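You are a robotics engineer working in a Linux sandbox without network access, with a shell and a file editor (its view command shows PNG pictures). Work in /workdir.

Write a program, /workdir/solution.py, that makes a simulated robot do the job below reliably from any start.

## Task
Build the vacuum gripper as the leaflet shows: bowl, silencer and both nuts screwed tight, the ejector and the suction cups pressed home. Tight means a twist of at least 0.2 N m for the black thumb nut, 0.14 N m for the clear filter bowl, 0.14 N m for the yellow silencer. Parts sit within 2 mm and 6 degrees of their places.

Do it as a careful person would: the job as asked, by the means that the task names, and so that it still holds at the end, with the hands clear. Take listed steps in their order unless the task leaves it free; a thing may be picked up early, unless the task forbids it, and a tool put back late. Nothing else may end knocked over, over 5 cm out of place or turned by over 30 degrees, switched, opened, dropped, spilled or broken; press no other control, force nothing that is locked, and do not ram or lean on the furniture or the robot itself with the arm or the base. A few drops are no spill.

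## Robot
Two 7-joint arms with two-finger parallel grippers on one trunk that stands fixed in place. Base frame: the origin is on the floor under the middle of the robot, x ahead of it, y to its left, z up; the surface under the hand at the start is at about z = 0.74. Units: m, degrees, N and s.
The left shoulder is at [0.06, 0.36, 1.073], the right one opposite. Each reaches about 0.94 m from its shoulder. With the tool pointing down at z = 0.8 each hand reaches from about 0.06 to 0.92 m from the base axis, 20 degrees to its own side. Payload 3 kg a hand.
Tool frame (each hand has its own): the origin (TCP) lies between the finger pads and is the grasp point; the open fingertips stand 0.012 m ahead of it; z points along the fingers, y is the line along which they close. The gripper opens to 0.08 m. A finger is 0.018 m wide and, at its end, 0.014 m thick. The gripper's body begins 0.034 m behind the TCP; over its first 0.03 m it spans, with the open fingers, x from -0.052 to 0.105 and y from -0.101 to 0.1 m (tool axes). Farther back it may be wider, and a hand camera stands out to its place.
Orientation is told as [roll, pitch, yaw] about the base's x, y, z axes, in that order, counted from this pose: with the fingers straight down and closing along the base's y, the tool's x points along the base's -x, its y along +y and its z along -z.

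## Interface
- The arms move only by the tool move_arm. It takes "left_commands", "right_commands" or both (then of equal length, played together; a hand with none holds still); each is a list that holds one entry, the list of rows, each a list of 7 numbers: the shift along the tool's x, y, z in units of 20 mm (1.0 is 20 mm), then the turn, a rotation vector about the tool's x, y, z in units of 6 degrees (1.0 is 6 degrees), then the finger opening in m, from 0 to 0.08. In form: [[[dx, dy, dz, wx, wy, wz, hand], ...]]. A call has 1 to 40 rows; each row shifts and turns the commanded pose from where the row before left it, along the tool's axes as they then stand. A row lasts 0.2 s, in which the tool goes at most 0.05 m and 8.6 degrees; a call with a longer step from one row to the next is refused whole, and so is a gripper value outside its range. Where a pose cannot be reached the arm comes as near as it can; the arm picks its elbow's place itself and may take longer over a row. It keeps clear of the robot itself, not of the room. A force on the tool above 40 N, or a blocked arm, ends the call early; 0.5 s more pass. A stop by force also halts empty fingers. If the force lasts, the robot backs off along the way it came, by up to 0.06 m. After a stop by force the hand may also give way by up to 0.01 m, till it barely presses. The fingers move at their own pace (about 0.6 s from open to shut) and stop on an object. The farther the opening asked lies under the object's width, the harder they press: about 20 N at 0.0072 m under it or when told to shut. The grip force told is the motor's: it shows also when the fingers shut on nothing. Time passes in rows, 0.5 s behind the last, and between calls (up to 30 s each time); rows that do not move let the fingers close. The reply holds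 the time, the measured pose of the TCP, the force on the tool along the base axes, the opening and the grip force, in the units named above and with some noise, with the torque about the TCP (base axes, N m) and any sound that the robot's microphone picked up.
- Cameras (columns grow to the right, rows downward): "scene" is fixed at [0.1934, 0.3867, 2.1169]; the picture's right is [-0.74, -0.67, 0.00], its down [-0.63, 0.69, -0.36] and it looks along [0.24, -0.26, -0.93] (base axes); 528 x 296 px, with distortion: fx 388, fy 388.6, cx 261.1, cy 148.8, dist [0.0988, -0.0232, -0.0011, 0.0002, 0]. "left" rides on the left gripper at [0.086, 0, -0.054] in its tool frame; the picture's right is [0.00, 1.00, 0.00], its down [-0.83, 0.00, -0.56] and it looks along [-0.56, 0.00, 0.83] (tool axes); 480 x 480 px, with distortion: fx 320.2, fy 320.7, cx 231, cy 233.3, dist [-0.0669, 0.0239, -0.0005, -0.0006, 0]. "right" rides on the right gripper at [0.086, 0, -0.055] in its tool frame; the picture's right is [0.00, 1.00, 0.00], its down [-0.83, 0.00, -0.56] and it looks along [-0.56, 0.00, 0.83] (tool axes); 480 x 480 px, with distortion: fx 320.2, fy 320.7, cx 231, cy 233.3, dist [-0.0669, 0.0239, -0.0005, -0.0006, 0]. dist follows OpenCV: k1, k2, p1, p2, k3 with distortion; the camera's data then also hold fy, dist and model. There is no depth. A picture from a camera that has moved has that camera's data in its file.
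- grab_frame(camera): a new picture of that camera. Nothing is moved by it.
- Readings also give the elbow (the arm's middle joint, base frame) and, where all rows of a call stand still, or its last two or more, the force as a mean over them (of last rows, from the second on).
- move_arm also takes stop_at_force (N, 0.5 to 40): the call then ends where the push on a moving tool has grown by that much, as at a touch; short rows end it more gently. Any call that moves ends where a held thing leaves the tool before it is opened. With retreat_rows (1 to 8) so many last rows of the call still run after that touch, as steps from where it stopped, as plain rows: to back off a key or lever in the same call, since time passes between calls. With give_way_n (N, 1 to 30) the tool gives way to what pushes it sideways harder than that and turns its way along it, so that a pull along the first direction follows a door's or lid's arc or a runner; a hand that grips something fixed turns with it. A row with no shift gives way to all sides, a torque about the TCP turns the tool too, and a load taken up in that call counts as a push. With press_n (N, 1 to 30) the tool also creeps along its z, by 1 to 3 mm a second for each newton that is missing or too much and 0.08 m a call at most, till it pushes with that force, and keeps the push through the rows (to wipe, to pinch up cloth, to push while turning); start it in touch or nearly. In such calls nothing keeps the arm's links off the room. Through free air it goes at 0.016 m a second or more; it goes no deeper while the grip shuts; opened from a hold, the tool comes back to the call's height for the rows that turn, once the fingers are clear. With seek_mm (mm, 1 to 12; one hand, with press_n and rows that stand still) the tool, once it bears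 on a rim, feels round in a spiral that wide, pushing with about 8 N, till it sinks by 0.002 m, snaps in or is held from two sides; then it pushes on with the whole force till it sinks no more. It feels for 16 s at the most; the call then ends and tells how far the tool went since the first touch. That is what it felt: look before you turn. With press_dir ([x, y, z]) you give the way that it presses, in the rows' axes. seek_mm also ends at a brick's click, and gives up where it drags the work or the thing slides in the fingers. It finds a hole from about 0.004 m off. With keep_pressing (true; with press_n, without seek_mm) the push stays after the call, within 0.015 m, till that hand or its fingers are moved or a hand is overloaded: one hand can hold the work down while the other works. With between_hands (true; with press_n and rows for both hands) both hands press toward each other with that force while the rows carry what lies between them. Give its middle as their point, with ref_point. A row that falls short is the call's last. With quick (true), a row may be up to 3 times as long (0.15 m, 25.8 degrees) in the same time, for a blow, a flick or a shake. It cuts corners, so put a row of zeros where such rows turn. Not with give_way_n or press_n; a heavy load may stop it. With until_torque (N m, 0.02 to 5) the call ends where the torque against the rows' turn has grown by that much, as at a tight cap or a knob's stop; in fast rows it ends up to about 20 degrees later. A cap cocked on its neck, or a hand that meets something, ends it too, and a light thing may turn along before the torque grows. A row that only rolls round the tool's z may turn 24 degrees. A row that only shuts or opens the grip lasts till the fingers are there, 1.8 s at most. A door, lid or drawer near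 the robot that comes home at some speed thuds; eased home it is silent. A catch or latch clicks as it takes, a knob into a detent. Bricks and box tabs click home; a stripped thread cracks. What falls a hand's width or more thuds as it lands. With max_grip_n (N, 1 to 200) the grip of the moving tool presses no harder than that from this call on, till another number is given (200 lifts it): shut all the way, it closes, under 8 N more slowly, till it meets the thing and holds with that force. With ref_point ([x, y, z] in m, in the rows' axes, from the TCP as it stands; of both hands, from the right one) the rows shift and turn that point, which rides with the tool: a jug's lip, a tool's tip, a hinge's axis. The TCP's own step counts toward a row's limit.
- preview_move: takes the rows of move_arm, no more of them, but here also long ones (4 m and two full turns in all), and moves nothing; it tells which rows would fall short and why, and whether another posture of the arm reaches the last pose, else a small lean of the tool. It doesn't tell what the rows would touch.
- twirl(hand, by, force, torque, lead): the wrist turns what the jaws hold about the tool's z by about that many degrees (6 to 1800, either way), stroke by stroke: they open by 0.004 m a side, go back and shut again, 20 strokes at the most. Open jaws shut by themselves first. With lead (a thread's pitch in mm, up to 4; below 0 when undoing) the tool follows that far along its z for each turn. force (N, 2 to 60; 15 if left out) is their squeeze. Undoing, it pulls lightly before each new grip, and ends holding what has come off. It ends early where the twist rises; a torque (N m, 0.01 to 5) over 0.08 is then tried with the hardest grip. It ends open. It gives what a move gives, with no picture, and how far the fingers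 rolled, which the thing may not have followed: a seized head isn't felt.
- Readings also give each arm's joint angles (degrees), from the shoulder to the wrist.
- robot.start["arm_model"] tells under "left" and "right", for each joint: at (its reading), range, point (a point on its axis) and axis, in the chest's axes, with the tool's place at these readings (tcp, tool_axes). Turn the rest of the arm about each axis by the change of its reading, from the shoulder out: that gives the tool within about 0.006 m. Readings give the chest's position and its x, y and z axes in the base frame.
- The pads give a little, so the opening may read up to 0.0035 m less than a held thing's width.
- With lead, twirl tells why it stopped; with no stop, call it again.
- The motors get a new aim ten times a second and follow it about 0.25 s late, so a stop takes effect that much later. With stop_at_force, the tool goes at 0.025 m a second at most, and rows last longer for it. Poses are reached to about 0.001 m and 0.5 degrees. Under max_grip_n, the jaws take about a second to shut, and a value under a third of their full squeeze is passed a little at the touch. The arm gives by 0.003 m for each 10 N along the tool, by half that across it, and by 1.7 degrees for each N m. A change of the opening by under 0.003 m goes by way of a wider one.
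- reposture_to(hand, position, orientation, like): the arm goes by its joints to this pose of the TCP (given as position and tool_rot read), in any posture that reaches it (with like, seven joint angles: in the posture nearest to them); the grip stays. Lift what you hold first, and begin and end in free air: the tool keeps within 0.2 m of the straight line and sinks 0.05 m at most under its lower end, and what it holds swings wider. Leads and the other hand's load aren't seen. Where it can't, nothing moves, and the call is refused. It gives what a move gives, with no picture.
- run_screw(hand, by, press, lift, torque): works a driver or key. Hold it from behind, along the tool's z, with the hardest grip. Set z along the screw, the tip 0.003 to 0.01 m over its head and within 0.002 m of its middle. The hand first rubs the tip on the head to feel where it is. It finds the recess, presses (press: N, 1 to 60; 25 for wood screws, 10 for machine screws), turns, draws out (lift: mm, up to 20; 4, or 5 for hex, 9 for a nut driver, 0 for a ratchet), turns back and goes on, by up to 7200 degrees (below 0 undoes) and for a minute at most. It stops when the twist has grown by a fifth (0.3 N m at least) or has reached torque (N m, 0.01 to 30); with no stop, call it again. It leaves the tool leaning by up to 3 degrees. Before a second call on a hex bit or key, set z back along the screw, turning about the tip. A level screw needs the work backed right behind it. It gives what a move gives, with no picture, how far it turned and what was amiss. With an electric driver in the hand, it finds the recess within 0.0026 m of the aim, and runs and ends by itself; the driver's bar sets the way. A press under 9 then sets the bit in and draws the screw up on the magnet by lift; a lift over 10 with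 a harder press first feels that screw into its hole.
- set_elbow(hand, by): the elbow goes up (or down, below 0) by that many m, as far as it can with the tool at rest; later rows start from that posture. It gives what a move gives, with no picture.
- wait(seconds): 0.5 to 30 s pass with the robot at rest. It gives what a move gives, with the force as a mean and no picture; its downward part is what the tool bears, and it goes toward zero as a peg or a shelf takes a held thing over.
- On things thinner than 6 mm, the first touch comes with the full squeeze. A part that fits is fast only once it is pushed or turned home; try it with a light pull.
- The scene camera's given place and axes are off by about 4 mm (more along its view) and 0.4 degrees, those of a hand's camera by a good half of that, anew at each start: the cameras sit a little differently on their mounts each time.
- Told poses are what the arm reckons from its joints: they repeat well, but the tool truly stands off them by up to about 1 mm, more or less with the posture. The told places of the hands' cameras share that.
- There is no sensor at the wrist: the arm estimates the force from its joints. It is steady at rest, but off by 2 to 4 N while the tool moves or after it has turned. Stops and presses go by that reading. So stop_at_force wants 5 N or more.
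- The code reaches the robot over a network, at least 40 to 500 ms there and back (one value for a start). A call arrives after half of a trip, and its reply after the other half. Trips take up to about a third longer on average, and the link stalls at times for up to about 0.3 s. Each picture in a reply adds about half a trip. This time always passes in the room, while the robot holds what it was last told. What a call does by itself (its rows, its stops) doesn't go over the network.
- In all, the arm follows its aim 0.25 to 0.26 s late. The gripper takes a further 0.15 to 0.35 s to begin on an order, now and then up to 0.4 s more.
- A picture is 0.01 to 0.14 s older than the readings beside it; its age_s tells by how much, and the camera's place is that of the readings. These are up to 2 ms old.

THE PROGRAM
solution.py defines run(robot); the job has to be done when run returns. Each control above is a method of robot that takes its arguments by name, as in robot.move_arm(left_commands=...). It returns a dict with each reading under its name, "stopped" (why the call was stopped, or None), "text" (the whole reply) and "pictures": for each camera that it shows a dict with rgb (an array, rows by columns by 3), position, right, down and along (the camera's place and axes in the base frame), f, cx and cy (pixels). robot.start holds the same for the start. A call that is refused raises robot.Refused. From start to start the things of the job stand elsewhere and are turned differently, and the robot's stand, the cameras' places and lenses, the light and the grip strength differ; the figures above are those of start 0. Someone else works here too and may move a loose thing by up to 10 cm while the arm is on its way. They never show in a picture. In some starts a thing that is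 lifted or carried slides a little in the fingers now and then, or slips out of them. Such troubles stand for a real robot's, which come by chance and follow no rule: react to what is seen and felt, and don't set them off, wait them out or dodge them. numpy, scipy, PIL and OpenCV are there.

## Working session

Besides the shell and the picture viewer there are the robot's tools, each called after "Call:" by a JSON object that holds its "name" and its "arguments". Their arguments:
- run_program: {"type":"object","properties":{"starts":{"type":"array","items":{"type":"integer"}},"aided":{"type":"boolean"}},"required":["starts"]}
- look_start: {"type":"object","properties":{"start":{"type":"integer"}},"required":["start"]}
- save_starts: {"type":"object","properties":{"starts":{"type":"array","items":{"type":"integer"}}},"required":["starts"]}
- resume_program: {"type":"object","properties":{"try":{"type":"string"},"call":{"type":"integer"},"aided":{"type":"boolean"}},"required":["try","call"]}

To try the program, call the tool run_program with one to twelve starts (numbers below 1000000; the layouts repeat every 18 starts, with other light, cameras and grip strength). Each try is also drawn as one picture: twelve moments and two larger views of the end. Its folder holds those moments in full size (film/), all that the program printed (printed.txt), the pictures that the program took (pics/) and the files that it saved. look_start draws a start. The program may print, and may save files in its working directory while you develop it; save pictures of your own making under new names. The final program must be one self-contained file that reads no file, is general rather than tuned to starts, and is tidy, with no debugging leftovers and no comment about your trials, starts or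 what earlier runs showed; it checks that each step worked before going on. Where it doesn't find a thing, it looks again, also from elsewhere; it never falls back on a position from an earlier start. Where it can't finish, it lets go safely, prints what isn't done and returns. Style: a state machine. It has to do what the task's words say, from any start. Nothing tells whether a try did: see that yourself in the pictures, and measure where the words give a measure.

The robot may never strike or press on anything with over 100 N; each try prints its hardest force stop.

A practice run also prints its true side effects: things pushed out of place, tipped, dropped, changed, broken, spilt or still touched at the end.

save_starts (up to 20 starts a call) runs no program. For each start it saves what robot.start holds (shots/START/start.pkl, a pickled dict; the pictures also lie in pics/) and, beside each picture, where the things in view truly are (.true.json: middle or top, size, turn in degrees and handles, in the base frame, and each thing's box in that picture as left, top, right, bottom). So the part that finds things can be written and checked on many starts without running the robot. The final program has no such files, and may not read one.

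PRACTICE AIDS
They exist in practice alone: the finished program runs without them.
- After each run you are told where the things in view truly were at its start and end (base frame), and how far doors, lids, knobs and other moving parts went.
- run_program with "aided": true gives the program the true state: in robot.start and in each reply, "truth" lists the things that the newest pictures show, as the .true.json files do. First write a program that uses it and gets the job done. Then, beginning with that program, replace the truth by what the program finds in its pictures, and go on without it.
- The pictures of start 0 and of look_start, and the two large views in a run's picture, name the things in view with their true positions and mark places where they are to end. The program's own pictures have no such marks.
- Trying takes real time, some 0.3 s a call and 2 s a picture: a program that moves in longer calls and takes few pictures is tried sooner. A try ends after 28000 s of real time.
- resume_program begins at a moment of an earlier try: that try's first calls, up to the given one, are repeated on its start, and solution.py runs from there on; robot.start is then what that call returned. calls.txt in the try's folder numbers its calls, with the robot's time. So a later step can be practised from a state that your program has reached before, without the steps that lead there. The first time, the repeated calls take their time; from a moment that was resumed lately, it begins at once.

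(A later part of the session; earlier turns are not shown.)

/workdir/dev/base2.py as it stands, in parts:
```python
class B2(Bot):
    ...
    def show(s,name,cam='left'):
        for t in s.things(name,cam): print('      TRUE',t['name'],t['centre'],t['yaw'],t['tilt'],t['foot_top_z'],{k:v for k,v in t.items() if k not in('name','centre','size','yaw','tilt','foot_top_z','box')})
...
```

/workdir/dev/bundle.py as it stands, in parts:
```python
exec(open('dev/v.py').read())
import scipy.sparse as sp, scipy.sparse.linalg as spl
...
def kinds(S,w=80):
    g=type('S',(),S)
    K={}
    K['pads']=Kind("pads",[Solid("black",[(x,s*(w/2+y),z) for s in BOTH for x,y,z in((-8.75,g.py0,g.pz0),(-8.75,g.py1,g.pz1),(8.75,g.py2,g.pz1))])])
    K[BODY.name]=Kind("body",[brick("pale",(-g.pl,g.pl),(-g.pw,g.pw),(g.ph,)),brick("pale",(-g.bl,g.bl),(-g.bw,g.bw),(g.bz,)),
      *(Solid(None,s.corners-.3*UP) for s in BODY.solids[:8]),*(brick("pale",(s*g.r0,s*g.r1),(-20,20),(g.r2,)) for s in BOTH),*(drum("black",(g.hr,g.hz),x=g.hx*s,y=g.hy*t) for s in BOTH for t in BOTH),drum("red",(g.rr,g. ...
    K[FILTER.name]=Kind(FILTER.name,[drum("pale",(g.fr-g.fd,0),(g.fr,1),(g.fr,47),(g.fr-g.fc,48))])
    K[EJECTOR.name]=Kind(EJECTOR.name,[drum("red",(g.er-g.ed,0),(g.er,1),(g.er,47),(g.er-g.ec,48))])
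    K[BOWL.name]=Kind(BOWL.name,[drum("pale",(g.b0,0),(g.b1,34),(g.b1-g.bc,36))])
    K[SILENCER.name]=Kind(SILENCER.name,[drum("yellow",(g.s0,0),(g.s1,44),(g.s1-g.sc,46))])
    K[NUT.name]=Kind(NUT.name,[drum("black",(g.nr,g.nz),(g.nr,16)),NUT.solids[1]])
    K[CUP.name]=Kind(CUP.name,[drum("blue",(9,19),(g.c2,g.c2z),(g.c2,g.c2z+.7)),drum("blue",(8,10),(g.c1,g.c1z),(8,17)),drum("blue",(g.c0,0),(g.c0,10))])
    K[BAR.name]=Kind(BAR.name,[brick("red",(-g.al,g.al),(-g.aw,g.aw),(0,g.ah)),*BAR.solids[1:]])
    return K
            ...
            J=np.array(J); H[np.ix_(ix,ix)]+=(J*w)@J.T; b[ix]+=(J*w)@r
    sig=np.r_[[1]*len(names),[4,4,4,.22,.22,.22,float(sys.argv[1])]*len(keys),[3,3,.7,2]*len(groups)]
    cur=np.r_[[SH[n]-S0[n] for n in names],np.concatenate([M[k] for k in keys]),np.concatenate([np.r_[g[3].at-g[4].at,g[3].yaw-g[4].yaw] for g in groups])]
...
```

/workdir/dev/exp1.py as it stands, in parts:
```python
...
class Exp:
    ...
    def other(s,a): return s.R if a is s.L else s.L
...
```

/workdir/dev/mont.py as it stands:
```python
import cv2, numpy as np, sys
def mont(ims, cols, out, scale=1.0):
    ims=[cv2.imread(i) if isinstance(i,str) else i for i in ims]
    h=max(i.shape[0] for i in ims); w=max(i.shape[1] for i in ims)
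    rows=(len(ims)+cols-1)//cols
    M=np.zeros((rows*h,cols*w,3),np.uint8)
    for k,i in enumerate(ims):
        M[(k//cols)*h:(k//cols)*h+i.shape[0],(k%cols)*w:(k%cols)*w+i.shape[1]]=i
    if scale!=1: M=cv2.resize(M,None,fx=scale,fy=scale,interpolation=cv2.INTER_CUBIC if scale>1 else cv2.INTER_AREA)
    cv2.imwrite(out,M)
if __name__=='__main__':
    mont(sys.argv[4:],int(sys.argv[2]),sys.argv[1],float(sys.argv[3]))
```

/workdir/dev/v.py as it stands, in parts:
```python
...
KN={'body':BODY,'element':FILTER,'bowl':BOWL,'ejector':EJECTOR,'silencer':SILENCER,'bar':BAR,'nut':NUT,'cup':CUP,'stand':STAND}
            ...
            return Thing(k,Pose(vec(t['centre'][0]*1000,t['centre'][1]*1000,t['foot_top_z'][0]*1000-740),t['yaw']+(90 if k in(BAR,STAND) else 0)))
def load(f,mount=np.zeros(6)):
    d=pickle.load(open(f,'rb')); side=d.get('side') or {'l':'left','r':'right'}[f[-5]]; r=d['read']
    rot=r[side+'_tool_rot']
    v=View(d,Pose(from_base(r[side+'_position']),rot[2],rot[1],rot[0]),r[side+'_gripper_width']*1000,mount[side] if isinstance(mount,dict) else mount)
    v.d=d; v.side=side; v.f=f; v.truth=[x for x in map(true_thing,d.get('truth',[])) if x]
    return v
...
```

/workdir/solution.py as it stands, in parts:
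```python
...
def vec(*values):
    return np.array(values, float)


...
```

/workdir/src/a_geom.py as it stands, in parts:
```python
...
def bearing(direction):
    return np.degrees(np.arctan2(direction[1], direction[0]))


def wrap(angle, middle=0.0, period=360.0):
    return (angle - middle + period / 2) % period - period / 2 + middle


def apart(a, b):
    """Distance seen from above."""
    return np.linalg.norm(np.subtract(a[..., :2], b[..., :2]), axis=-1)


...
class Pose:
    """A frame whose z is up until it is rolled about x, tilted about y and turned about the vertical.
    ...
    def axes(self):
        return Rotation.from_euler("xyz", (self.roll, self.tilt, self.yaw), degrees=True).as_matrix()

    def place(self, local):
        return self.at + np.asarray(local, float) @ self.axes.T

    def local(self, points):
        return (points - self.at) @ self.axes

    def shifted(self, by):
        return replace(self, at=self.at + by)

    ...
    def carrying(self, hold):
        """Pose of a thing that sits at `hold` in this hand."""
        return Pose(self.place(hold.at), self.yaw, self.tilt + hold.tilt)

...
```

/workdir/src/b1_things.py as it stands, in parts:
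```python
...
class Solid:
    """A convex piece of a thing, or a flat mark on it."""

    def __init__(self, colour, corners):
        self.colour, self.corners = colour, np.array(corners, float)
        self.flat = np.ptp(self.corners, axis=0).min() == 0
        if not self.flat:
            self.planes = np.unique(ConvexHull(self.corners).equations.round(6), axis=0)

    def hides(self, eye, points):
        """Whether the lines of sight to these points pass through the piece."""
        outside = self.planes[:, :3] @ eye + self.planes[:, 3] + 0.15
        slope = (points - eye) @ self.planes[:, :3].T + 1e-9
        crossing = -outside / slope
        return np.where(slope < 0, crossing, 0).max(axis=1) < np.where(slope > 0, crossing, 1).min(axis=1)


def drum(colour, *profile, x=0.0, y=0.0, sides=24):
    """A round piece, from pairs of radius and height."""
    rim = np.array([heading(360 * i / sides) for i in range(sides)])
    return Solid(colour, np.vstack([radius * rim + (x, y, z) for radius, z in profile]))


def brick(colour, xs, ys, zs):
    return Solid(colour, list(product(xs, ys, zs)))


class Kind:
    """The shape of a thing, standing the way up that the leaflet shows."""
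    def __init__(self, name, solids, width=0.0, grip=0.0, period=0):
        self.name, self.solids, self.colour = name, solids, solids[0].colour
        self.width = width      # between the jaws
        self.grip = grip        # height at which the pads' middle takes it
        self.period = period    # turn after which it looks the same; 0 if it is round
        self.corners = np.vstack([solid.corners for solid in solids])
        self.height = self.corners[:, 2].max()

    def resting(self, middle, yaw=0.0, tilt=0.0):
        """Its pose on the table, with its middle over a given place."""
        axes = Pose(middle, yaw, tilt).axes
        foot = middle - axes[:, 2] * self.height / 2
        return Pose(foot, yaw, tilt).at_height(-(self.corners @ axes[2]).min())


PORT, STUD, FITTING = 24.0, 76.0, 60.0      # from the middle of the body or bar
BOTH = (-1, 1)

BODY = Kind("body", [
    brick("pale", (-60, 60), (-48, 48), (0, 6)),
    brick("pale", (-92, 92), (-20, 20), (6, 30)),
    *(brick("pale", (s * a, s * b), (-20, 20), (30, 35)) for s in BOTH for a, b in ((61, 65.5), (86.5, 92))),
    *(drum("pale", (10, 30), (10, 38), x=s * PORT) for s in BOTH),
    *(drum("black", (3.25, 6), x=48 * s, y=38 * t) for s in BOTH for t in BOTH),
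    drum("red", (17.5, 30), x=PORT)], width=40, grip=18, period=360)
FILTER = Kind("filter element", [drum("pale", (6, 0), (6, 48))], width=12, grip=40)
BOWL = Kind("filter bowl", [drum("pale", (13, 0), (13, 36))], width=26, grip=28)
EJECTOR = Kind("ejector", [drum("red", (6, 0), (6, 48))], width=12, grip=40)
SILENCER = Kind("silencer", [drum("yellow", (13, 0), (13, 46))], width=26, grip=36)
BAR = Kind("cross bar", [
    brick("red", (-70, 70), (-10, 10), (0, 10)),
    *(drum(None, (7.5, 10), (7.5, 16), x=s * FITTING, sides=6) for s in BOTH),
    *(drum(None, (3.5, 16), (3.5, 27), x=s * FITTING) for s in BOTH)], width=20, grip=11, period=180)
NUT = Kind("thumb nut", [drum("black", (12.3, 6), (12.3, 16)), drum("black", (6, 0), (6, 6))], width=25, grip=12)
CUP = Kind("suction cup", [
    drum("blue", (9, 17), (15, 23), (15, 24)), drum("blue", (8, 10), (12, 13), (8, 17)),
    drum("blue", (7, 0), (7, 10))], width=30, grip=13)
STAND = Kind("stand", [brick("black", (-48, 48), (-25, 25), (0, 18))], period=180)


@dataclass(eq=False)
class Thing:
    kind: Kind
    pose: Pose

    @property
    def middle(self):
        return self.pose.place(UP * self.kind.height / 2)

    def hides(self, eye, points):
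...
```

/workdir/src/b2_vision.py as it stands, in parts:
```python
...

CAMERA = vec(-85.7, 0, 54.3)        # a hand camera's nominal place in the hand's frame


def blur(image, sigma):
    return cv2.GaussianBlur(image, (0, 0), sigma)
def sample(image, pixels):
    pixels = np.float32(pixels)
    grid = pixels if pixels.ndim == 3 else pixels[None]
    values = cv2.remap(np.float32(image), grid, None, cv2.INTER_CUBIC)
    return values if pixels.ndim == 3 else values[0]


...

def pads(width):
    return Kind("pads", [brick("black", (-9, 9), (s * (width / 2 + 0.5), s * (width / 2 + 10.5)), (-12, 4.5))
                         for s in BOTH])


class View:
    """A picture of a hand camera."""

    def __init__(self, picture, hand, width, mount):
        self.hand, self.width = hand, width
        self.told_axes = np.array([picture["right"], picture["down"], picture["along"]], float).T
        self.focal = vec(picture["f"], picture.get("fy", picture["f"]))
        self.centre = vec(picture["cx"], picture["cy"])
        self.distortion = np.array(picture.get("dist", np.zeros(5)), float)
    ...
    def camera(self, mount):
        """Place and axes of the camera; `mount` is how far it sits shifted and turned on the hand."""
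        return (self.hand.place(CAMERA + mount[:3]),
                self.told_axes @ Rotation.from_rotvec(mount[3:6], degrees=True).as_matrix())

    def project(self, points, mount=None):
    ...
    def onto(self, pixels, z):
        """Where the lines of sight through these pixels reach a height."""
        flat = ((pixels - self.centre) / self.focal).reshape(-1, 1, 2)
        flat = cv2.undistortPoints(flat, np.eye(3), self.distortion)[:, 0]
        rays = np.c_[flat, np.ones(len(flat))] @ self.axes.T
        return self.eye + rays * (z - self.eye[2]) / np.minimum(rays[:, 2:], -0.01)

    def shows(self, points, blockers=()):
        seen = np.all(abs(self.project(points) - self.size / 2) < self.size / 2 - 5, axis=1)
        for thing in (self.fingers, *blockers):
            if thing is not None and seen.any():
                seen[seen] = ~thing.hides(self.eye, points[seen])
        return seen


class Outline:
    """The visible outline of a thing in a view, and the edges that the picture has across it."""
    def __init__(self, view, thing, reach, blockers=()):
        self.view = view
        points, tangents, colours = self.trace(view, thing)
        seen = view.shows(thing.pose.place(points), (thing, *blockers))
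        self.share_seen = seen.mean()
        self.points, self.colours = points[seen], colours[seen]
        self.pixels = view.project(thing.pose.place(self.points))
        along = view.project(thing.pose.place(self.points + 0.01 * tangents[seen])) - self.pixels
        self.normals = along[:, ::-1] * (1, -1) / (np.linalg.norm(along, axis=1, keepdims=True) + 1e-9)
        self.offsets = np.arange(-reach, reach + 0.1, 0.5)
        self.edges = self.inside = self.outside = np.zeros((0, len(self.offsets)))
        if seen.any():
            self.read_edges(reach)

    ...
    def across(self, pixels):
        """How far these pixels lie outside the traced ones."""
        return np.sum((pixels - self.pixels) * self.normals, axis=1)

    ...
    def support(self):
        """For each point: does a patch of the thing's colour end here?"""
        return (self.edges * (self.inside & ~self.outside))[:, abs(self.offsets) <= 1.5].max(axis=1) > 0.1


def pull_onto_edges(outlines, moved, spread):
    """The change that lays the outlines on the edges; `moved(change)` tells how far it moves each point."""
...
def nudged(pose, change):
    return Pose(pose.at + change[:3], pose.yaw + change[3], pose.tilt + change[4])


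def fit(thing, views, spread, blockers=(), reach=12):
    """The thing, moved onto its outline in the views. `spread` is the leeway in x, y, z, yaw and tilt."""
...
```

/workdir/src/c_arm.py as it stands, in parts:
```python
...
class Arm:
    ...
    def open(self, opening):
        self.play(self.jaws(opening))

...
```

View /workdir/view/a.png

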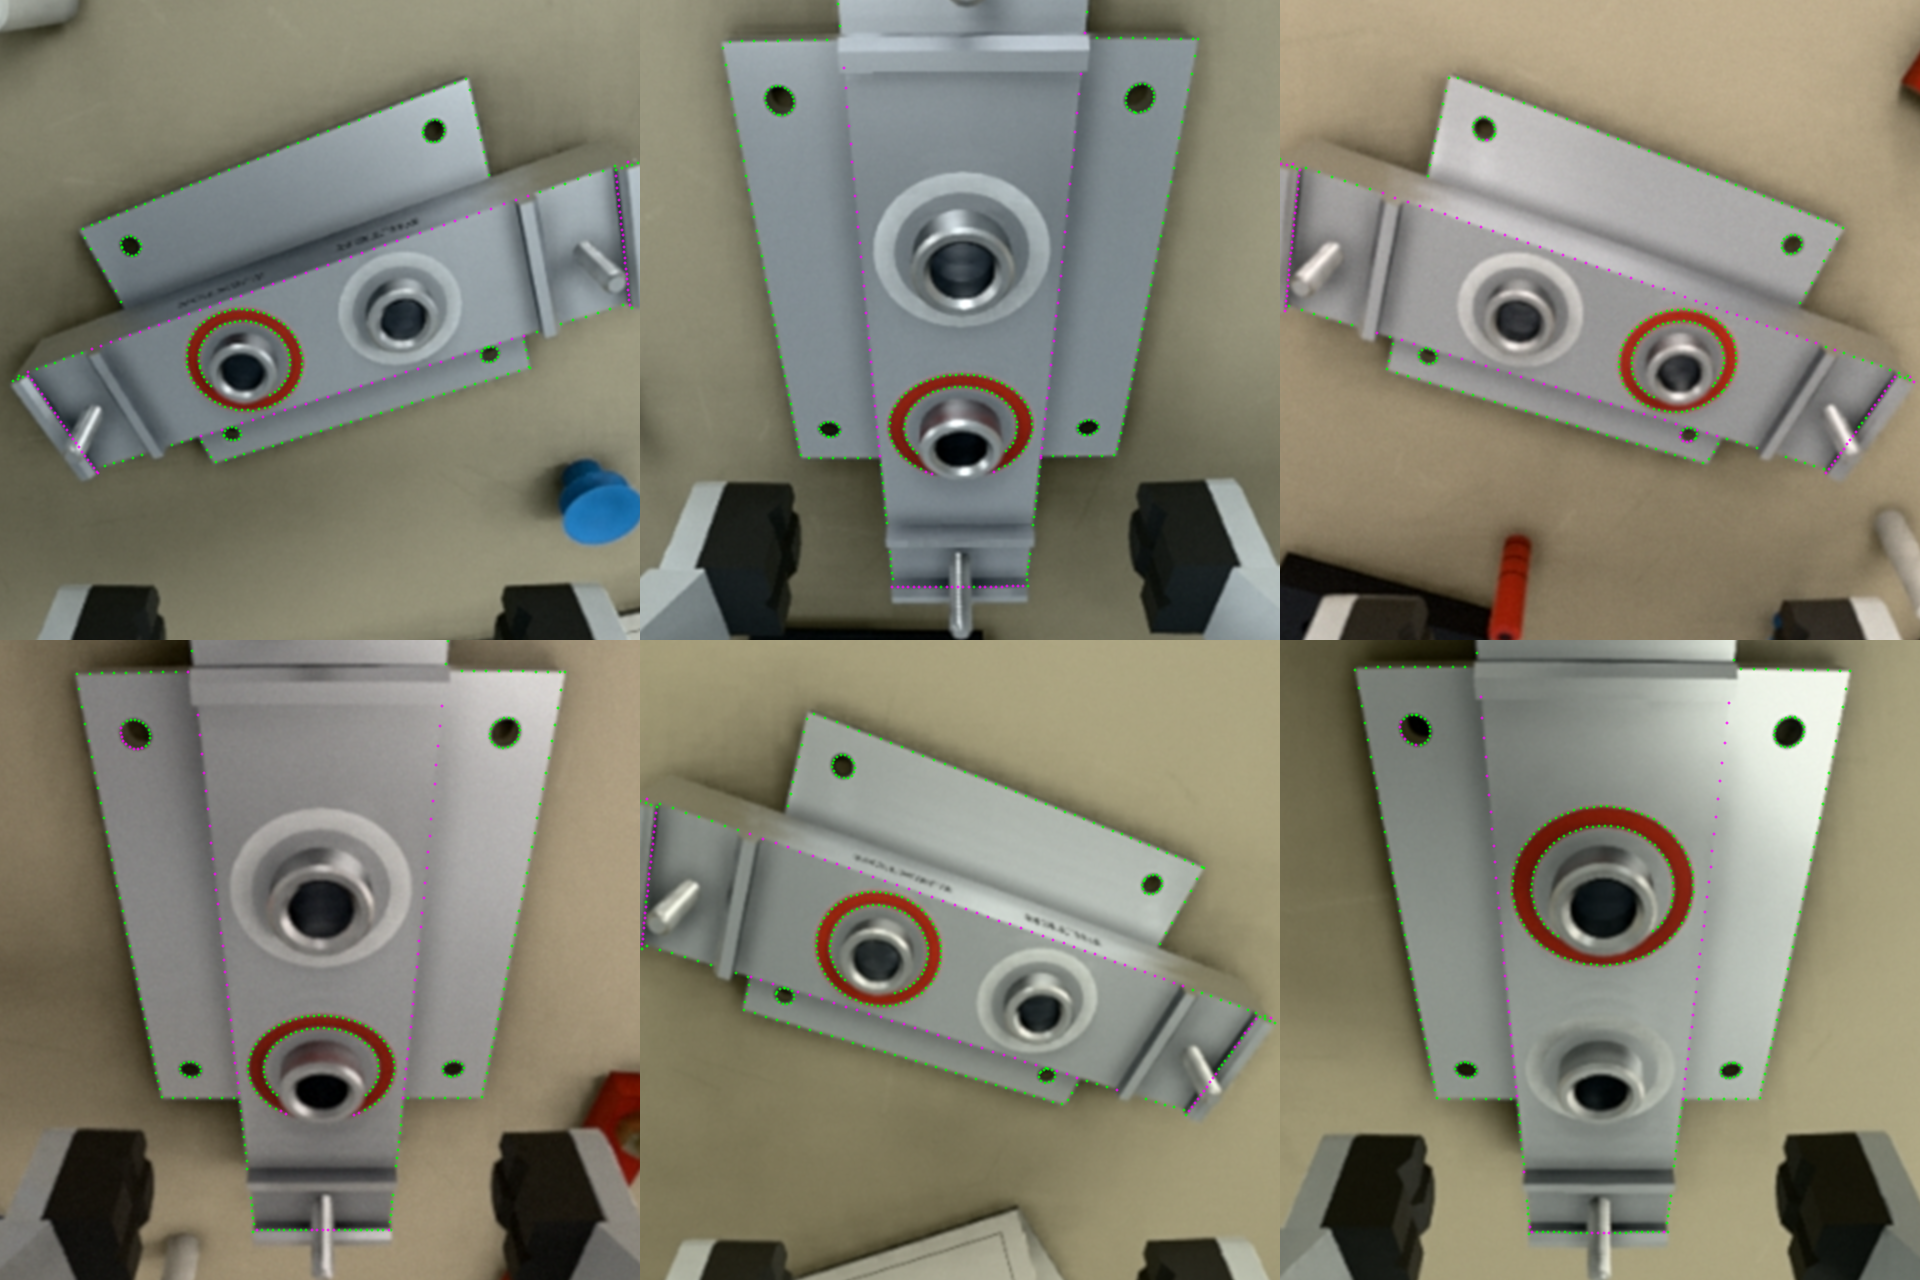

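```bash
cd /workdir && python - <<'E'
p='dev/bundle.py'; s=open(p).read()
s=s.replace('''*(brick("pale",(s*g.r0,s*g.r1),(-20,20),(g.r2,)) for s in BOTH),''','')
s=s.replace("sig=np.r_[[1]*len(names),","sig=np.r_[[.001 if n in('pl','pw','hx','hy','al','bl','bz') else 1 for n in names],")
s=s.replace("[3,3,.7,2]","[3,3,.5,2]")
open(p,'w').write(s)
E
python dev/bundle.py 0.001
```

```text
145
9 {'body': 0.39, 'filter element': 0.51, 'pads': 0.73, 'suction cup': 0.55, 'ejector': 0.32, 'filter bowl': 0.48, 'silencer': 0.5, 'cross bar': 0.23, 'thumb nut': 0.56}
{'pz0': -9.76, 'pz1': 4.96, 'py0': 9.39, 'py1': 8.95, 'py2': 7.75, 'pl': 60.0, 'pw': 48.0, 'ph': 5.59, 'bl': 92.0, 'bw': 19.98, 'hr': 3.06, 'hx': 48.0, 'hy': 38.0, 'rr': 17.35, 'ri': 13.62, 'hz': 5.54, 'bz': 30.0, 'r0': 86.5, 'r1': 92.0, 'r2': 35.0, 'rz': 29.79, 'fr': 5.88, 'fc': 0.79, 'fd': 0.65, 'er': 5.81, 'ec': 0.83, 'ed': 0.95, 'b0': 13.57, 'b1': 12.94, 'bc': 1.68, 's0': 13.38, 's1': 12.9, 'sc': 1.73, 'nr': 12.23, 'nz': 7.64, 'c0': 7.88, 'c1': 13.3, 'c1z': 13.41, 'c2': 15.1, 'c2z': 22.96, 'al': 70.0, 'aw': 10.03, 'ah': 9.35, 'ho': 3.2}
('017_start36', 'left') [-0.28 -2.82  1.84  0.14  0.02  0.06  0.  ] 9 [ 0.24 -0.09 -0.06] [0.4  0.33 0.1 ]
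('017_start36', 'right') [ 2.51  1.87  1.95 -0.16 -0.08  0.12  0.  ] 7 [ 0.34 -0.07 -0.01] [0.38 0.27 0.13]
('018_start37', 'left') [ 0.56 -0.7  -1.2  -0.01 -0.01 -0.17 -0.  ] 5 [-0.18 -0.04  0.04] [0.28 0.21 0.17]
('018_start37', 'right') [ 0.96 -0.32 -0.65  0.41  0.08  0.12 -0.  ] 3 [0.47 0.26 0.11] [0.23 0.26 0.14]
('018_start41', 'left') [ 1.47 -1.81 -2.51 -0.14  0.25  0.07 -0.  ] 7 [-0.32 -0.13 -0.13] [0.51 0.39 0.19]
('018_start41', 'right') [ 0.57 -1.47 -0.48  0.38 -0.29 -0.14  0.  ] 7 [0.27 1.35 0.68] [0.54 0.53 0.13]
('018_start48', 'left') [ 1.66  0.59 -2.18  0.04  0.25  0.04 -0.  ] 6 [-0.87  1.14 -0.3 ] [0.45 0.3  0.2 ]
('018_start48', 'right') [ 4.59  0.41 -3.86  0.45  0.01 -0.21 -0.  ] 3 [-0.45  0.16 -0.31] [0.24 0.17 0.15]
('018_start50', 'left') [-2.73 -0.81  2.72  0.03 -0.17 -0.19  0.  ] 15 [-0.76 -0.02 -0.05] [0.51 0.35 0.21]
('018_start50', 'right') [ 1.28 -3.3  -3.06  0.2   0.02  0.07 -0.  ] 1 [0.06 0.52 0.08] [0. 0. 0.]
```

```bash
cd /workdir && python - <<'E'
p='src/b1_things.py'; s=open(p).read()
a=s.index('BODY = Kind'); b=s.index('@dataclass(eq=False)')
s=s[:a]+'''BODY = Kind("body", [
    brick("pale", (-60, 60), (-48, 48), (5.8,)),
    brick("pale", (-92, 92), (-20, 20), (30,)),
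    drum("red", (17.4, 30), x=PORT),
    drum("pale", (13.6, 30), x=PORT),
    *(drum("black", (3.1, 5.8), x=48 * s, y=38 * t) for s in BOTH for t in BOTH),
    brick(None, (-60, 60), (-48, 48), (0, 5.8)),
    brick(None, (-92, 92), (-20, 20), (6, 30)),
    *(brick(None, (s * x, s * (x + 6)), (-20.5, 20.5), (29, 35)) for s in BOTH for x in (60, 86.5)),
    *(drum(None, (10, 30), (10, 38), x=s * PORT) for s in BOTH),
    *(drum(None, (3, 30), (3, 53), x=s * STUD, sides=6) for s in BOTH)], width=40, grip=18, period=360)
FILTER = Kind("filter element", [drum("pale", (5.2, 0), (5.9, 1), (5.9, 47), (5.2, 48))], width=12, grip=40)
BOWL = Kind("filter bowl", [drum("pale", (13.5, 0), (12.9, 34), (11.3, 36))], width=26, grip=28)
EJECTOR = Kind("ejector", [drum("red", (5, 0), (5.8, 1), (5.8, 47), (5, 48))], width=12, grip=40)
SILENCER = Kind("silencer", [drum("yellow", (13.4, 0), (12.9, 44), (11.2, 46))], width=26, grip=36)
BAR = Kind("cross bar", [
    brick("red", (-70, 70), (-10, 10), (0, 9.7)),
    *(drum(None, (8, 10), (8, 17), x=s * FITTING, sides=12) for s in BOTH),
    *(drum(None, (4, 17), (4, 27), x=s * FITTING, sides=12) for s in BOTH)], width=20, grip=11, period=180)
NUT = Kind("thumb nut", [
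    drum("black", (12.3, 7.5), (12.3, 16)),
    drum("black", (6, 0), (6, 7.5))], width=24.5, grip=11)
CUP = Kind("suction cup", [
    drum("blue", (8, 17), (15.1, 23), (15.1, 23.7)),
    drum("blue", (8, 10), (13.3, 13.4), (8, 17)),
    drum("blue", (7.9, 0), (7.9, 10))], width=28, grip=13)
STAND = Kind("stand", [brick("black", (-48, 48), (-25, 25), (0, 18))], period=180)
LEAFLET = Kind("leaflet", [Solid("pale", [(x, 210 * s, z) for x, z in ((0, 0), (135, 265), (195, 0)) for s in BOTH])])


'''+s[b:]
s=s.replace('"""A convex piece of a thing, or a flat mark on it."""','"""A convex piece of a thing or a flat mark on it. Without a colour, its outline is not looked for."""')
open(p,'w').write(s)
p='src/b2_vision.py'; s=open(p).read()
a=s.index('def pads(width)'); b=s.index('class View')
s=s[:a]+'''def pads(width):
    """The outer edges of both finger pads, as the camera sees them."""
    corners = ((-8.75, 9.4, -9.7), (-8.75, 9.0, 5.0), (8.75, 7.75, 5.0))
    return Kind("pads", [Solid("black", [(x, s * (width / 2 + y), z) for x, y, z in corners for s in BOTH])])


'''+s[b:]
s=s.replace('''CAMERA = vec(-85.7, 0, 54.3)        # a hand camera's nominal place in the hand's frame


''','')
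s=s.replace("CAMERA + mount[:3]","mount[:3]").replace("`mount` is how far it sits shifted and turned on the hand","`mount` is its place on the hand and its turn off the told axes")
s=s.replace('''        for thing in (self.fingers, *blockers):
            if thing is not None and seen.any():''','''        for thing in blockers:
            if seen.any():''')
s=s.replace("        seen = view.shows(thing.pose.place(points), (thing, *blockers))","        hand = () if thing.kind.name == \"pads\" else (view.fingers,)\n        seen = view.shows(thing.pose.place(points), (thing, *hand, *blockers))")
s=s.rstrip()+'''


def likeness(thing, view, blockers=()):
    """The share of its outline that the picture bears out, less if little of it is in sight."""
    outline = Outline(view, thing, 2, blockers)
    return outline.support.sum() / (len(outline.points) + 8)


def calibrate(views, mount, landmark=None):
    """The camera's mount, from the hand's own pads and from a thing that all views show."""
    def shown(view):
        return [Thing(pads(view.width), view.hand)] + [landmark] * (landmark is not None)

    for reach in (8 if landmark else 24, 4):
        traced = [(thing, Outline(view, thing, reach)) for view in views for thing in shown(view)]

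        def moved(change):
            poses = [nudged(thing.pose, change[6:] * (thing is landmark)) for thing, _ in traced]
            return np.concatenate([o.across(o.view.project(pose.place(o.points), mount + change[:6]))
                                   for pose, (_, o) in zip(poses, traced)])

        turn = 0.3 if landmark else 0
        change = pull_onto_edges([o for _, o in traced], moved, (8, 8, 8, turn, turn, turn, 3, 3, 1, 2, 0))
        mount = mount + change[:6]
        landmark = landmark and Thing(landmark.kind, nudged(landmark.pose, change[6:]))
        for view in views:
            view.eye, view.axes = view.camera(mount)
    return mount


def patch(pixels):
    """Area and middle of the convex patch around these pixels."""
    moments = cv2.moments(cv2.convexHull(np.float32(pixels)))
    return moments["m00"], vec(moments["m10"], moments["m01"]) / (moments["m00"] + 1e-9)


def guesses(view, kind, contour, toppled):
    """The poses on the table in which a thing would cover about this patch."""
    area, middle = patch(contour)
    ground = view.onto(contour, 15)
    length = bearing(np.linalg.svd(ground - ground.mean(axis=0), full_matrices=False)[2][0])
    for yaw, tilt in kind.stances(length, toppled):
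        pose = kind.resting(view.onto(middle, kind.height / 2)[0], yaw, tilt)
        own_area, own_middle = patch(view.project(pose.place(kind.corners)))
        if 0.55 * own_area < area < 1.9 * own_area:
            seen, own = view.onto(np.array([middle, own_middle]), Thing(kind, pose).middle[2])
            yield Thing(kind, pose.shifted(seen - own))


def sightings(view, kind, toppled=False):
    """Things of this kind on the table in one picture, each with its likeness."""
    mask = cv2.morphologyEx(np.uint8(view.masks[kind.colour]), cv2.MORPH_OPEN, np.ones((3, 3)))
    for contour in cv2.findContours(mask, cv2.RETR_EXTERNAL, cv2.CHAIN_APPROX_NONE)[0]:
        around = cv2.drawContours(np.zeros_like(mask), [contour], 0, 1, 12) > mask
        if len(contour) < 20 or view.masks["table"][around].mean() < 0.25:
            continue
        fits = [fit(guess, [view], (8, 8, 1, 15 if kind.period or guess.pose.tilt % 180 else 0, 0), reach=8)
                for guess in guesses(view, kind, contour[:, 0], toppled)]
        if fits:
            yield max(((likeness(thing, view), thing) for thing in fits), key=lambda pair: pair[0])


def find(views, kind, toppled=False):
    """Things of this kind that the pictures show, the surest first."""
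    seen = sorted((pair for view in views for pair in sightings(view, kind, toppled) if pair[0] > 0.45),
                  key=lambda pair: -pair[0])
    votes = {}
    for score, thing in seen:
        same = next((other for other in votes if apart(other.middle, thing.middle) < kind.span / 2), thing)
        votes[same] = votes.get(same, 0) + score ** 3
    return sorted(votes, key=votes.get, reverse=True)


class Table:
    """Where the pictures show bare table, and where the leaflet and the wall stand."""
    CELL = 5.0
    CORNER = vec(100, -800, 0)

    def __init__(self, views):
        cells = self.CORNER + self.CELL * np.moveaxis(np.mgrid[:240, :340, :1], 0, -1).reshape(-1, 3)
        seen, bare = np.zeros((2, len(cells)))
        for view in views:
            shown = view.shows(cells, [view.fingers])
            column, row = view.project(cells[shown]).round().astype(int).T
            seen[shown] += 1
            bare[shown] += view.masks["table"][row, column]
        seen, bare = seen.reshape(240, 340), bare.reshape(240, 340)
        bare = cv2.morphologyEx(np.uint8(bare > 0.2 * seen), cv2.MORPH_OPEN, np.ones((3, 3)))
        _, labels, sizes, _ = cv2.connectedComponentsWithStats(bare)
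        bare = np.uint8(labels == 1 + sizes[1:, cv2.CC_STAT_AREA].argmax())
        self.leaflet = self.find_leaflet(np.float32(np.where(bare, 1, -np.sign(seen))))
        self.right_edge = self.CORNER[1] + self.CELL * np.flatnonzero(bare.sum(axis=0) > 10)[0]
        top = cv2.morphologyEx(bare, cv2.MORPH_CLOSE, np.ones((35, 35)), borderValue=0)
        self.margins = self.CELL * cv2.distanceTransform(top, cv2.DIST_L2, 5)

    def find_leaflet(self, bareness):
        around = self.CELL * np.moveaxis(np.mgrid[-55:56, -55:56, :1], 0, -1)[:, :, 0]
        best = []
        for yaw in range(-30, 31):
            x, y, _ = np.moveaxis(Pose(vec(0, 0, 0), yaw).local(around), -1, 0)
            outside = np.maximum(-x, abs(y) - 210)
            match = cv2.filter2D(bareness, -1, (outside / self.CELL).clip(-1, 1) * (abs(outside) < 35) * (x < 90))
            cell = np.unravel_index(match.argmax(), match.shape)
            best.append((match.max(), yaw, self.CORNER + self.CELL * vec(*cell, 0)))
        _, yaw, at = max(best)
        return Thing(LEAFLET, Pose(at, yaw))

    def margin(self, points):
        """How far these places are from the table's edge or the leaflet."""
        cells = ((np.atleast_2d(points) - self.CORNER) / self.CELL)[:, 1::-1]
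        return sample(self.margins, cells)


'''
open(p,'w').write(s)
p='src/b1_things.py'; s=open(p).read()
s=s.replace('''        self.height = self.corners[:, 2].max()
''','''        self.height = self.corners[:, 2].max()
        self.span = np.ptp(self.corners, axis=0).max()

    def stances(self, length, toppled):
        """Yaws and tilts in which it may be found, given the direction in which it looks longest."""
        return [(length + turn, 0) for turn in range(0, max(1, self.period), 180)]
''')
open(p,'w').write(s)
p='dev/v.py'; s=open(p).read()
s=s.replace("def load(f,mount=np.zeros(6)):","M0=vec(-85.7,0,54.3,0,0,0)\ndef load(f,mount=M0):")
open(p,'w').write(s)
E
cat > dev/t6.py <<'E'
exec(open('dev/v.py').read())
lay=pickle.load(open('dev/layouts.pkl','rb')); MM=[]
for s in map(int,sys.argv[1:]):
    t0=time.process_time()
    vs=[load(f) for f in sorted(glob.glob('runs/01[34]_start%d/s??.pkl'%s))]
    for side in('left','right'): MM.append(calibrate([v for v in vs if v.side==side],M0)-M0)
    t1=time.process_time(); T=Table(vs); t2=time.process_time()
    tr=lay[s%18]; lf=[t for t in tr if 'leaf' in t['name']][0]; lp=Pose(vec(*np.array(lf['centre'][:2])*1000,0),lf['yaw']+90)
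    out='%d leaf %s %.0f edge %.0f |'%(s,lp.local(T.leaflet.pose.at)[:2].round()+(97,0),T.leaflet.pose.yaw-lp.yaw,T.right_edge)
    tr=[x for x in map(true_thing,tr) if x]
    for n,k in KN.items():
        F=find(vs,k); G=[t for t in tr if t.kind is k]
        e=[min((apart(f.middle,g.middle) for f in F[:len(G)]),default=999) for g in G]
        ye=max(abs(wrap(min(F,key=lambda f:apart(f.middle,g.middle)).pose.yaw-g.pose.yaw,0,k.period)) for g in G) if k.period and F else 0
        out+=' %s %.1f%s%s'%(n[:3],max(e),'/%.0f'%ye if k.period else '','(%+d)'%(len(F)-len(G)) if len(F)!=len(G) else '')
    print(out,'| %.1f %.1f %.1f'%(t1-t0,t2-t1,time.process_time()-t2),flush=True)
print(np.mean(MM,0),np.std(MM,0))
E
export OMP_NUM_THREADS=1; python dev/t6.py $(seq 18 26) > /tmp/o1 2>&1 & python dev/t6.py $(seq 27 35) > /tmp/o2 2>&1; wait; cat /tmp/o1 /tmp/o2
```

```text
Traceback (most recent call last):
  File "/workdir/dev/t6.py", line 12, in <module>
    F=find(vs,k); G=[t for t in tr if t.kind is k]
  File "/workdir/src/b2_vision.py", line 242, in find
    seen = sorted((pair for view in views for pair in sightings(view, kind, toppled) if pair[0] > 0.45),
  File "/workdir/src/b2_vision.py", line 242, in <genexpr>
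    seen = sorted((pair for view in views for pair in sightings(view, kind, toppled) if pair[0] > 0.45),
                                                      ~~~~~~~~~^^^^^^^^^^^^^^^^^^^^^
  File "/workdir/src/b2_vision.py", line 237, in sightings
    yield max(((likeness(thing, view), thing) for thing in fits), key=lambda pair: pair[0])
          ~~~^^^^^^^^^^^^^^^^^^^^^^^^^^^^^^^^^^^^^^^^^^^^^^^^^^^^^^^^^^^^^^^^^^^^^^^^^^^^^^
  File "/workdir/src/b2_vision.py", line 237, in <genexpr>
    yield max(((likeness(thing, view), thing) for thing in fits), key=lambda pair: pair[0])
                ~~~~~~~~^^^^^^^^^^^^^
  File "/workdir/src/b2_vision.py", line 183, in likeness
    return outline.support.sum() / (len(outline.points) + 8)
           ^^^^^^^^^^^^^^^
  File "/workdir/src/b2_vision.py", line 147, in support
    return (self.edges * (self.inside & ~self.outside))[:, abs(self.offsets) <= 1.5].max(axis=1) > 0.1
                                        ^^^^^^^^^^^^^
TypeError: ufunc 'invert' not supported for the input types, and the inputs could not be safely coerced to any supported types according to the casting rule ''safe''
Traceback (most recent call last):
  File "/workdir/dev/t6.py", line 12, in <module>
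    F=find(vs,k); G=[t for t in tr if t.kind is k]
  File "/workdir/src/b2_vision.py", line 242, in find
    seen = sorted((pair for view in views for pair in sightings(view, kind, toppled) if pair[0] > 0.45),
  File "/workdir/src/b2_vision.py", line 242, in <genexpr>
    seen = sorted((pair for view in views for pair in sightings(view, kind, toppled) if pair[0] > 0.45),
                                                      ~~~~~~~~~^^^^^^^^^^^^^^^^^^^^^
  File "/workdir/src/b2_vision.py", line 237, in sightings
    yield max(((likeness(thing, view), thing) for thing in fits), key=lambda pair: pair[0])
          ~~~^^^^^^^^^^^^^^^^^^^^^^^^^^^^^^^^^^^^^^^^^^^^^^^^^^^^^^^^^^^^^^^^^^^^^^^^^^^^^^
  File "/workdir/src/b2_vision.py", line 237, in <genexpr>
    yield max(((likeness(thing, view), thing) for thing in fits), key=lambda pair: pair[0])
                ~~~~~~~~^^^^^^^^^^^^^
  File "/workdir/src/b2_vision.py", line 183, in likeness
    return outline.support.sum() / (len(outline.points) + 8)
           ^^^^^^^^^^^^^^^
  File "/workdir/src/b2_vision.py", line 147, in support
    return (self.edges * (self.inside & ~self.outside))[:, abs(self.offsets) <= 1.5].max(axis=1) > 0.1
                                        ^^^^^^^^^^^^^
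TypeError: ufunc 'invert' not supported for the input types, and the inputs could not be safely coerced to any supported types according to the casting rule ''safe''
```

```bash
cd /workdir && sed -i 's/self.outside = np.zeros((0, len(self.offsets)))/self.outside = np.zeros((0, len(self.offsets)), bool)/' src/b2_vision.py && cat > dev/sv.sh <<'E'
export OMP_NUM_THREADS=1; python dev/t6.py $(seq 18 26) > /tmp/o1 2>&1 & python dev/t6.py $(seq 27 35) > /tmp/o2 2>&1; wait; tail -n 10 /tmp/o1; tail -n 10 /tmp/o2
E
bash dev/sv.sh
```

```text
18 leaf [ 1. -1.] 0 edge -495 | bod 1.1/0 ele 0.4 bow 1.7 eje 1.1 sil 1.7 bar 0.9/1 nut 0.8 cup 2.1 sta 0.8/0 | 0.3 0.4 0.5
19 leaf [ 6. -2.] 0 edge -545 | bod 1.8/0 ele 1.9 bow 0.2 eje 1.0 sil 1.0 bar 1.3/0 nut 0.4(+1) cup 1.6 sta 1.7/0 | 0.3 0.4 0.5
20 leaf [ 2. -2.] 0 edge -545 | bod 0.5/0 ele 0.8 bow 1.6 eje 1.8 sil 1.0 bar 0.6/1 nut 0.5 cup 1.6 sta 1.0/0 | 0.2 0.4 0.5
21 leaf [ 5. -2.] 0 edge -545 | bod 0.2/1 ele 1.5 bow 0.8 eje 1.5 sil 0.8 bar 0.5/0 nut 0.9(+1) cup 1.5 sta 0.5/0 | 0.2 0.5 0.6
22 leaf [ 4. -4.] 0 edge -545 | bod 1.6/0 ele 2.6 bow 1.8 eje 0.9 sil 0.4 bar 2.4/0 nut 2.2 cup 2.2 sta 2.0/0 | 0.3 0.5 0.7
23 leaf [ 4. -2.] 1 edge -595 | bod 1.4/0 ele 4.6(+1) bow 0.7 eje 0.9 sil 3.1 bar 2.5/1 nut 2.3 cup 1.1 sta 2.1/0 | 0.3 0.5 0.8
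24 leaf [ 2. -5.] -1 edge -545 | bod 1.3/1 ele 2.4(+1) bow 1.0 eje 1.1 sil 2.2 bar 1.1/0 nut 1.8 cup 1.5 sta 1.2/0 | 0.3 0.5 0.7
25 leaf [ 4. -3.] 1 edge -500 | bod 0.4/0 ele 0.5 bow 0.3 eje 1.3 sil 2.6 bar 0.9/0 nut 1.6 cup 1.4 sta 0.5/0 | 0.3 0.5 0.8
26 leaf [ 2. -1.] -1 edge -500 | bod 1.9/1 ele 3.9 bow 1.9 eje 2.7 sil 1.2 bar 2.2/1 nut 2.6 cup 2.3 sta 2.6/0 | 0.3 0.5 0.7
[0.7  0.52 0.1  0.   0.   0.  ] [1.92 1.24 2.35 0.   0.   0.  ]
27 leaf [5. 1.] 0 edge -545 | bod 1.2/0 ele 2.5(+1) bow 0.5 eje 2.3 sil 0.7 bar 1.7/1 nut 3.0 cup 0.9 sta 1.8/0 | 0.3 0.4 0.5
28 leaf [ 4. -3.] 0 edge -545 | bod 0.7/1 ele 0.8 bow 0.7 eje 1.5 sil 0.4 bar 2.0/0 nut 2.2(+1) cup 1.7 sta 0.7/0 | 0.3 0.4 0.5
29 leaf [4. 1.] 0 edge -545 | bod 1.1/0 ele 0.9 bow 1.6 eje 1.6 sil 1.9 bar 1.1/1 nut 1.1(+1) cup 2.4 sta 0.4/0 | 0.2 0.4 0.5
30 leaf [2. 0.] 0 edge -595 | bod 1.9/1 ele 2.4 bow 2.6 eje 2.1 sil 2.0 bar 1.6/0 nut 1.6 cup 2.6 sta 2.2/0 | 0.2 0.5 0.7
31 leaf [ 1. -3.] 0 edge -545 | bod 0.5/0 ele 0.8(+1) bow 2.1 eje 3.4 sil 1.5 bar 1.1/0 nut 2.3 cup 2.7 sta 2.1/0 | 0.3 0.5 0.6
32 leaf [ 4. -3.] 1 edge -545 | bod 0.5/0 ele 1.3 bow 0.4 eje 1.7 sil 1.1 bar 0.8/0 nut 0.9(+1) cup 2.9 sta 0.2/0 | 0.3 0.5 0.7
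33 leaf [4. 1.] 1 edge -545 | bod 2.1/0 ele 0.6 bow 1.0 eje 1.5 sil 0.5 bar 1.9/1 nut 1.5 cup 1.8 sta 1.3/0 | 0.3 0.5 0.6
34 leaf [ 3. -3.] 0 edge -645 | bod 2.2/1 ele 1.2 bow 0.2 eje 3.3 sil 0.7 bar 2.9/1 nut 2.5 cup 1.2 sta 0.6/0 | 0.3 0.5 0.7
35 leaf [3. 0.] 0 edge -545 | bod 0.8/0 ele 2.2 bow 1.9 eje 2.3 sil 0.7 bar 1.7/0 nut 1.0(+1) cup 1.4 sta 1.0/0 | 0.3 0.5 0.6
[ 0.78  0.39 -0.83  0.    0.    0.  ] [2.1  1.3  2.07 0.   0.   0.  ]
```

```bash
cd /workdir && cat > dev/t7.py <<'E'
exec(open('dev/v.py').read())
M=pickle.load(open('dev/mounts.pkl','rb')); rng=np.random.default_rng(0)
KK={**KN,'filter':FILTER}
for run in sys.argv[1:]:
    mt={s:M[run,s][:6]+M0 for s in('left','right')}
    out=''
    for f in sorted(glob.glob('runs/%s/0*.pkl'%run)):
        p=f[:-4].split('/')[-1].split('_')
        if len(p)<3 or p[1]=='body': continue
        k=KK[p[1]]; v=load(f,mt)
        if p[2]=='far': print(out); out=p[1][:4]+' '+v.side[0]; continue
        if p[2]=='near':
            t=min((t for t in v.truth if t.kind is k),key=lambda t:apart(t.middle,v.hand.at)); part=fit(Thing(k,nudged(t.pose,rng.uniform(-3,3,5)*(1,1,0,1,0))),[v],(4,4,.5,4 if k.period else 0,0)); out+=' %.2f'%likeness(part,v); continue
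        if p[2]=='grip': hold=Pose(v.hand.local(part.pose.at)*(1,0,1),0,-v.hand.tilt)
        if p[2] in('grip','high','hover'):
            h0=Thing(k,v.hand.carrying(hold)); h=fit(Thing(k,nudged(h0.pose,np.r_[v.hand.axes@(rng.uniform(-2,2,3)*(1,0,1)),0,0])),[v],(3,3,3,0,4)); 
            out+=' |%s %s %.1f %.2f'%(p[2][:2],(v.hand.local(h.pose.at)-hold.at).round(1),h.pose.tilt-h0.pose.tilt,likeness(h,v))
    print(out)
E
python dev/t7.py 017_start36 018_start37 018_start41 018_start48 018_start50
```

```text
filt l 0.87 |gr [ 0.5  0.4 -0.5] -0.0 0.75 |hi [-0.5  0.3  0.2] -0.1 0.30 |ho [-0.3  0.4  0.3] -0.6 0.25
bowl r 0.84 |gr [-0.7  0.1  0.4] -0.5 0.65 |hi [-0.2 -0.1  0.4] -2.6 0.71 |ho [-0.6 -0.1  0.4] -1.4 0.65
ejec r 0.89 |gr [ 0.  -0.6  0.7] -1.4 0.85 |hi [-0.4 -0.4  1.4] -2.8 0.86 |ho [-0.5 -0.4  1.3] -2.5 0.85
sile r 0.91 |gr [-0.5 -0.1  0. ] 0.1 0.80 |hi [-0.6 -0.2 -0.1] 0.0 0.83 |ho [-0.7 -0.2 -0.3] 0.6 0.82
bar l 0.93 |gr [-0.7 -0.   0. ] -0.1 0.84 |hi [ 0.5 -0.1 -0.6] 0.2 0.88 |ho [ 1.8 -0.  -0.5] 0.2 0.92
bar l 0.93 |gr [-2.7 -0.3  0.5] -2.5 0.66 |hi [-3.3 -0.3 -0.1] -2.0 0.69 |ho [-0.  -0.4  0.4] -2.2 0.66
nut l 0.74 |gr [-0.2  0.1  0. ] -1.3 0.27 |hi [-0.3  0.1 -0.1] -0.9 0.63 |ho [-0.2  0.1 -0.1] -0.9 0.57
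nut l 0.70 |gr [ 0.2 -0.2 -0.3] -1.3 0.34 |hi [ 1.2 -0.  -1.1] -3.0 0.53 |ho [ 1.  -0.2 -1. ] -2.7 0.54

filt l 0.88 |gr [-0.  -0.4  0.4] -0.8 0.73 |hi [-0.6 -0.2  0.4] -0.4 0.49 |ho [-0.6 -0.3 -0.1] 1.0 0.26
bowl r 0.91 |gr [-0.1 -0.1  0.1] -1.3 0.92 |hi [-1.2  0.  -1.1] 0.3 0.75 |ho [-0.5  0.  -1.3] -0.8 0.50
ejec l 0.89 |gr [ 0.4 -0.5  0.4] -0.8 0.75 |hi [-0.3 -0.4  1.2] -2.1 0.84 |ho [-0.7 -0.4  1.9] -3.3 0.82
sile r 0.86
sile r 0.91 |gr [-0.3 -0.   0.3] -0.1 0.79 |hi [-0.3 -0.   0.1] 0.0 0.72 |ho [-0.4  0.1  0.1] 0.2 0.68

filt r 0.85 |gr [-1.6 -0.2  1.9] -2.1 0.78 |hi [-0.9 -0.2  0.8] -0.4 0.38 |ho [-1.1 -0.1  0.6] 0.9 0.23
bowl r 0.91 |gr [-1.3 -0.1  1.5] -2.2 0.91 |hi [-2.6 -0.2  1.8] 0.4 0.67 |ho [-1.1 -0.2  1.7] -2.4 0.57
ejec r 0.91 |gr [ 1.7 -0.  -1.2] -5.8 0.81 |hi [ 2.5  0.1 -2.2] -4.8 0.73 |ho [ 2.1  0.  -1.7] -6.5 0.76
sile r 0.92 |gr [-0.7 -0.   0.9] 1.3 0.80 |hi [-0.6  0.1  1. ] 1.2 0.61 |ho [-0.6  0.   1.1] 0.5 0.62
bar l 0.93 |gr [-0.6 -0.1  0.1] 0.1 0.88 |hi [ 1.1 -0.1 -0.5] 0.2 0.82 |ho [ 0.9 -0.1 -0.4] 0.1 0.85
bar l 0.93 |gr [-0.2 -0.1  0. ] 0.2 0.92 |hi [ 0.2 -0.  -0.4] 0.1 0.91 |ho [ 0.1 -0.  -0.4] 0.1 0.92
nut l 0.78 |gr [ 0.5  0.  -0.7] -2.8 0.40 |hi [ 0.6  0.  -0.6] -1.3 0.58 |ho [ 0.3  0.  -0.5] -1.0 0.67
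nut l 0.74 |gr [ 0.7 -0.  -0.5] -2.0 0.26 |hi [ 0.3 -0.  -0.2] -1.0 0.59 |ho [ 0.2 -0.1 -0.2] -0.9 0.58

filt r 0.81 |gr [ 0.1  0.3 -0.2] -2.0 0.67 |hi [-2.1  0.2 -1.1] 3.8 0.33 |ho [ 0.2  0.2 -0.4] -1.6 0.22
bowl r 0.91 |gr [ 0.3  0.2 -0.6] -0.5 0.92 |hi [ 0.3  0.1 -0.4] -0.4 0.80 |ho [ 0.5  0.  -0.5] -0.4 0.68
ejec l 0.89 |gr [0.2 0.4 0.3] -2.0 0.81 |hi [-0.1  0.2  1. ] -3.1 0.87 |ho [-0.3  0.2  1.1] -3.3 0.83
sile r 0.90 |gr [ 0.4  0.1 -0.7] 0.7 0.76 |hi [ 0.5 -0.  -0.4] -0.1 0.75 |ho [ 0.5  0.  -0.3] -0.1 0.75
bar l 0.93 |gr [-3.4  0.4  0.1] -1.4 0.72 |hi [ 1.1  0.4 -0.4] 0.2 0.85 |ho [-1.   0.4 -0.2] -0.5 0.78
bar l 0.93 |gr [ 1.3  0.  -0.2] 0.4 0.88 |hi [ 0.4  0.1 -0.1] 0.1 0.85 |ho [ 1.4  0.1 -0.1] 0.2 0.84
nut l 0.77 |gr [-3.9 -0.   1.5] -7.9 0.48 |hi [ 0.1 -0.1 -0.7] -0.6 0.54 |ho [-0.3 -0.1 -0.5] 0.0 0.57

filt l 0.86 |gr [-1.4 -0.5  1.9] 4.0 0.68 |hi [ 0.  -0.8  0.4] -0.5 0.31 |ho [ 0.2 -0.6  0.3] 0.4 0.25
bowl r 0.91 |gr [-0.3 -0.2  0.7] -1.4 0.73 |hi [-0.  -0.1  0.5] -1.7 0.71 |ho [0.1 0.  0.3] -0.8 0.61
ejec l 0.89 |gr [ 0.  -0.2  0.4] -1.7 0.84 |hi [ 0.2 -0.3  0.8] -2.1 0.86 |ho [ 0.  -0.3  0.9] -2.2 0.81
sile l 0.91 |gr [-0.1 -0.3 -0.3] 1.0 0.81 |hi [-0.1 -0.2  0.3] -1.1 0.86 |ho [-0.  -0.2  0.1] -0.4 0.84
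bar l 0.93 |gr [-0.4  0.4  0.2] 0.3 0.81 |hi [ 0.1  0.5 -0.2] 0.1 0.86 |ho [ 0.6  0.5 -0.2] 0.3 0.90
bar l 0.93 |gr [-0.2  0.1 -0. ] 0.3 0.88 |hi [-0.3  0.1 -0.1] 0.3 0.92 |ho [ 0.9  0.1 -0.1] 0.2 0.93
nut l 0.82 |gr [-4.3 -0.1  2.3] -7.2 0.41 |hi [ 0.2 -0.2 -0.2] -1.2 0.61 |ho [ 0.2 -0.2 -0.2] -1.0 0.60
nut l 0.73 |gr [-4.4 -0.1  1.8] -6.4 0.41 |hi [-0.3 -0.  -0.2] -0.3 0.60 |ho [-0.2 -0.1 -0.2] -0.6 0.55
```

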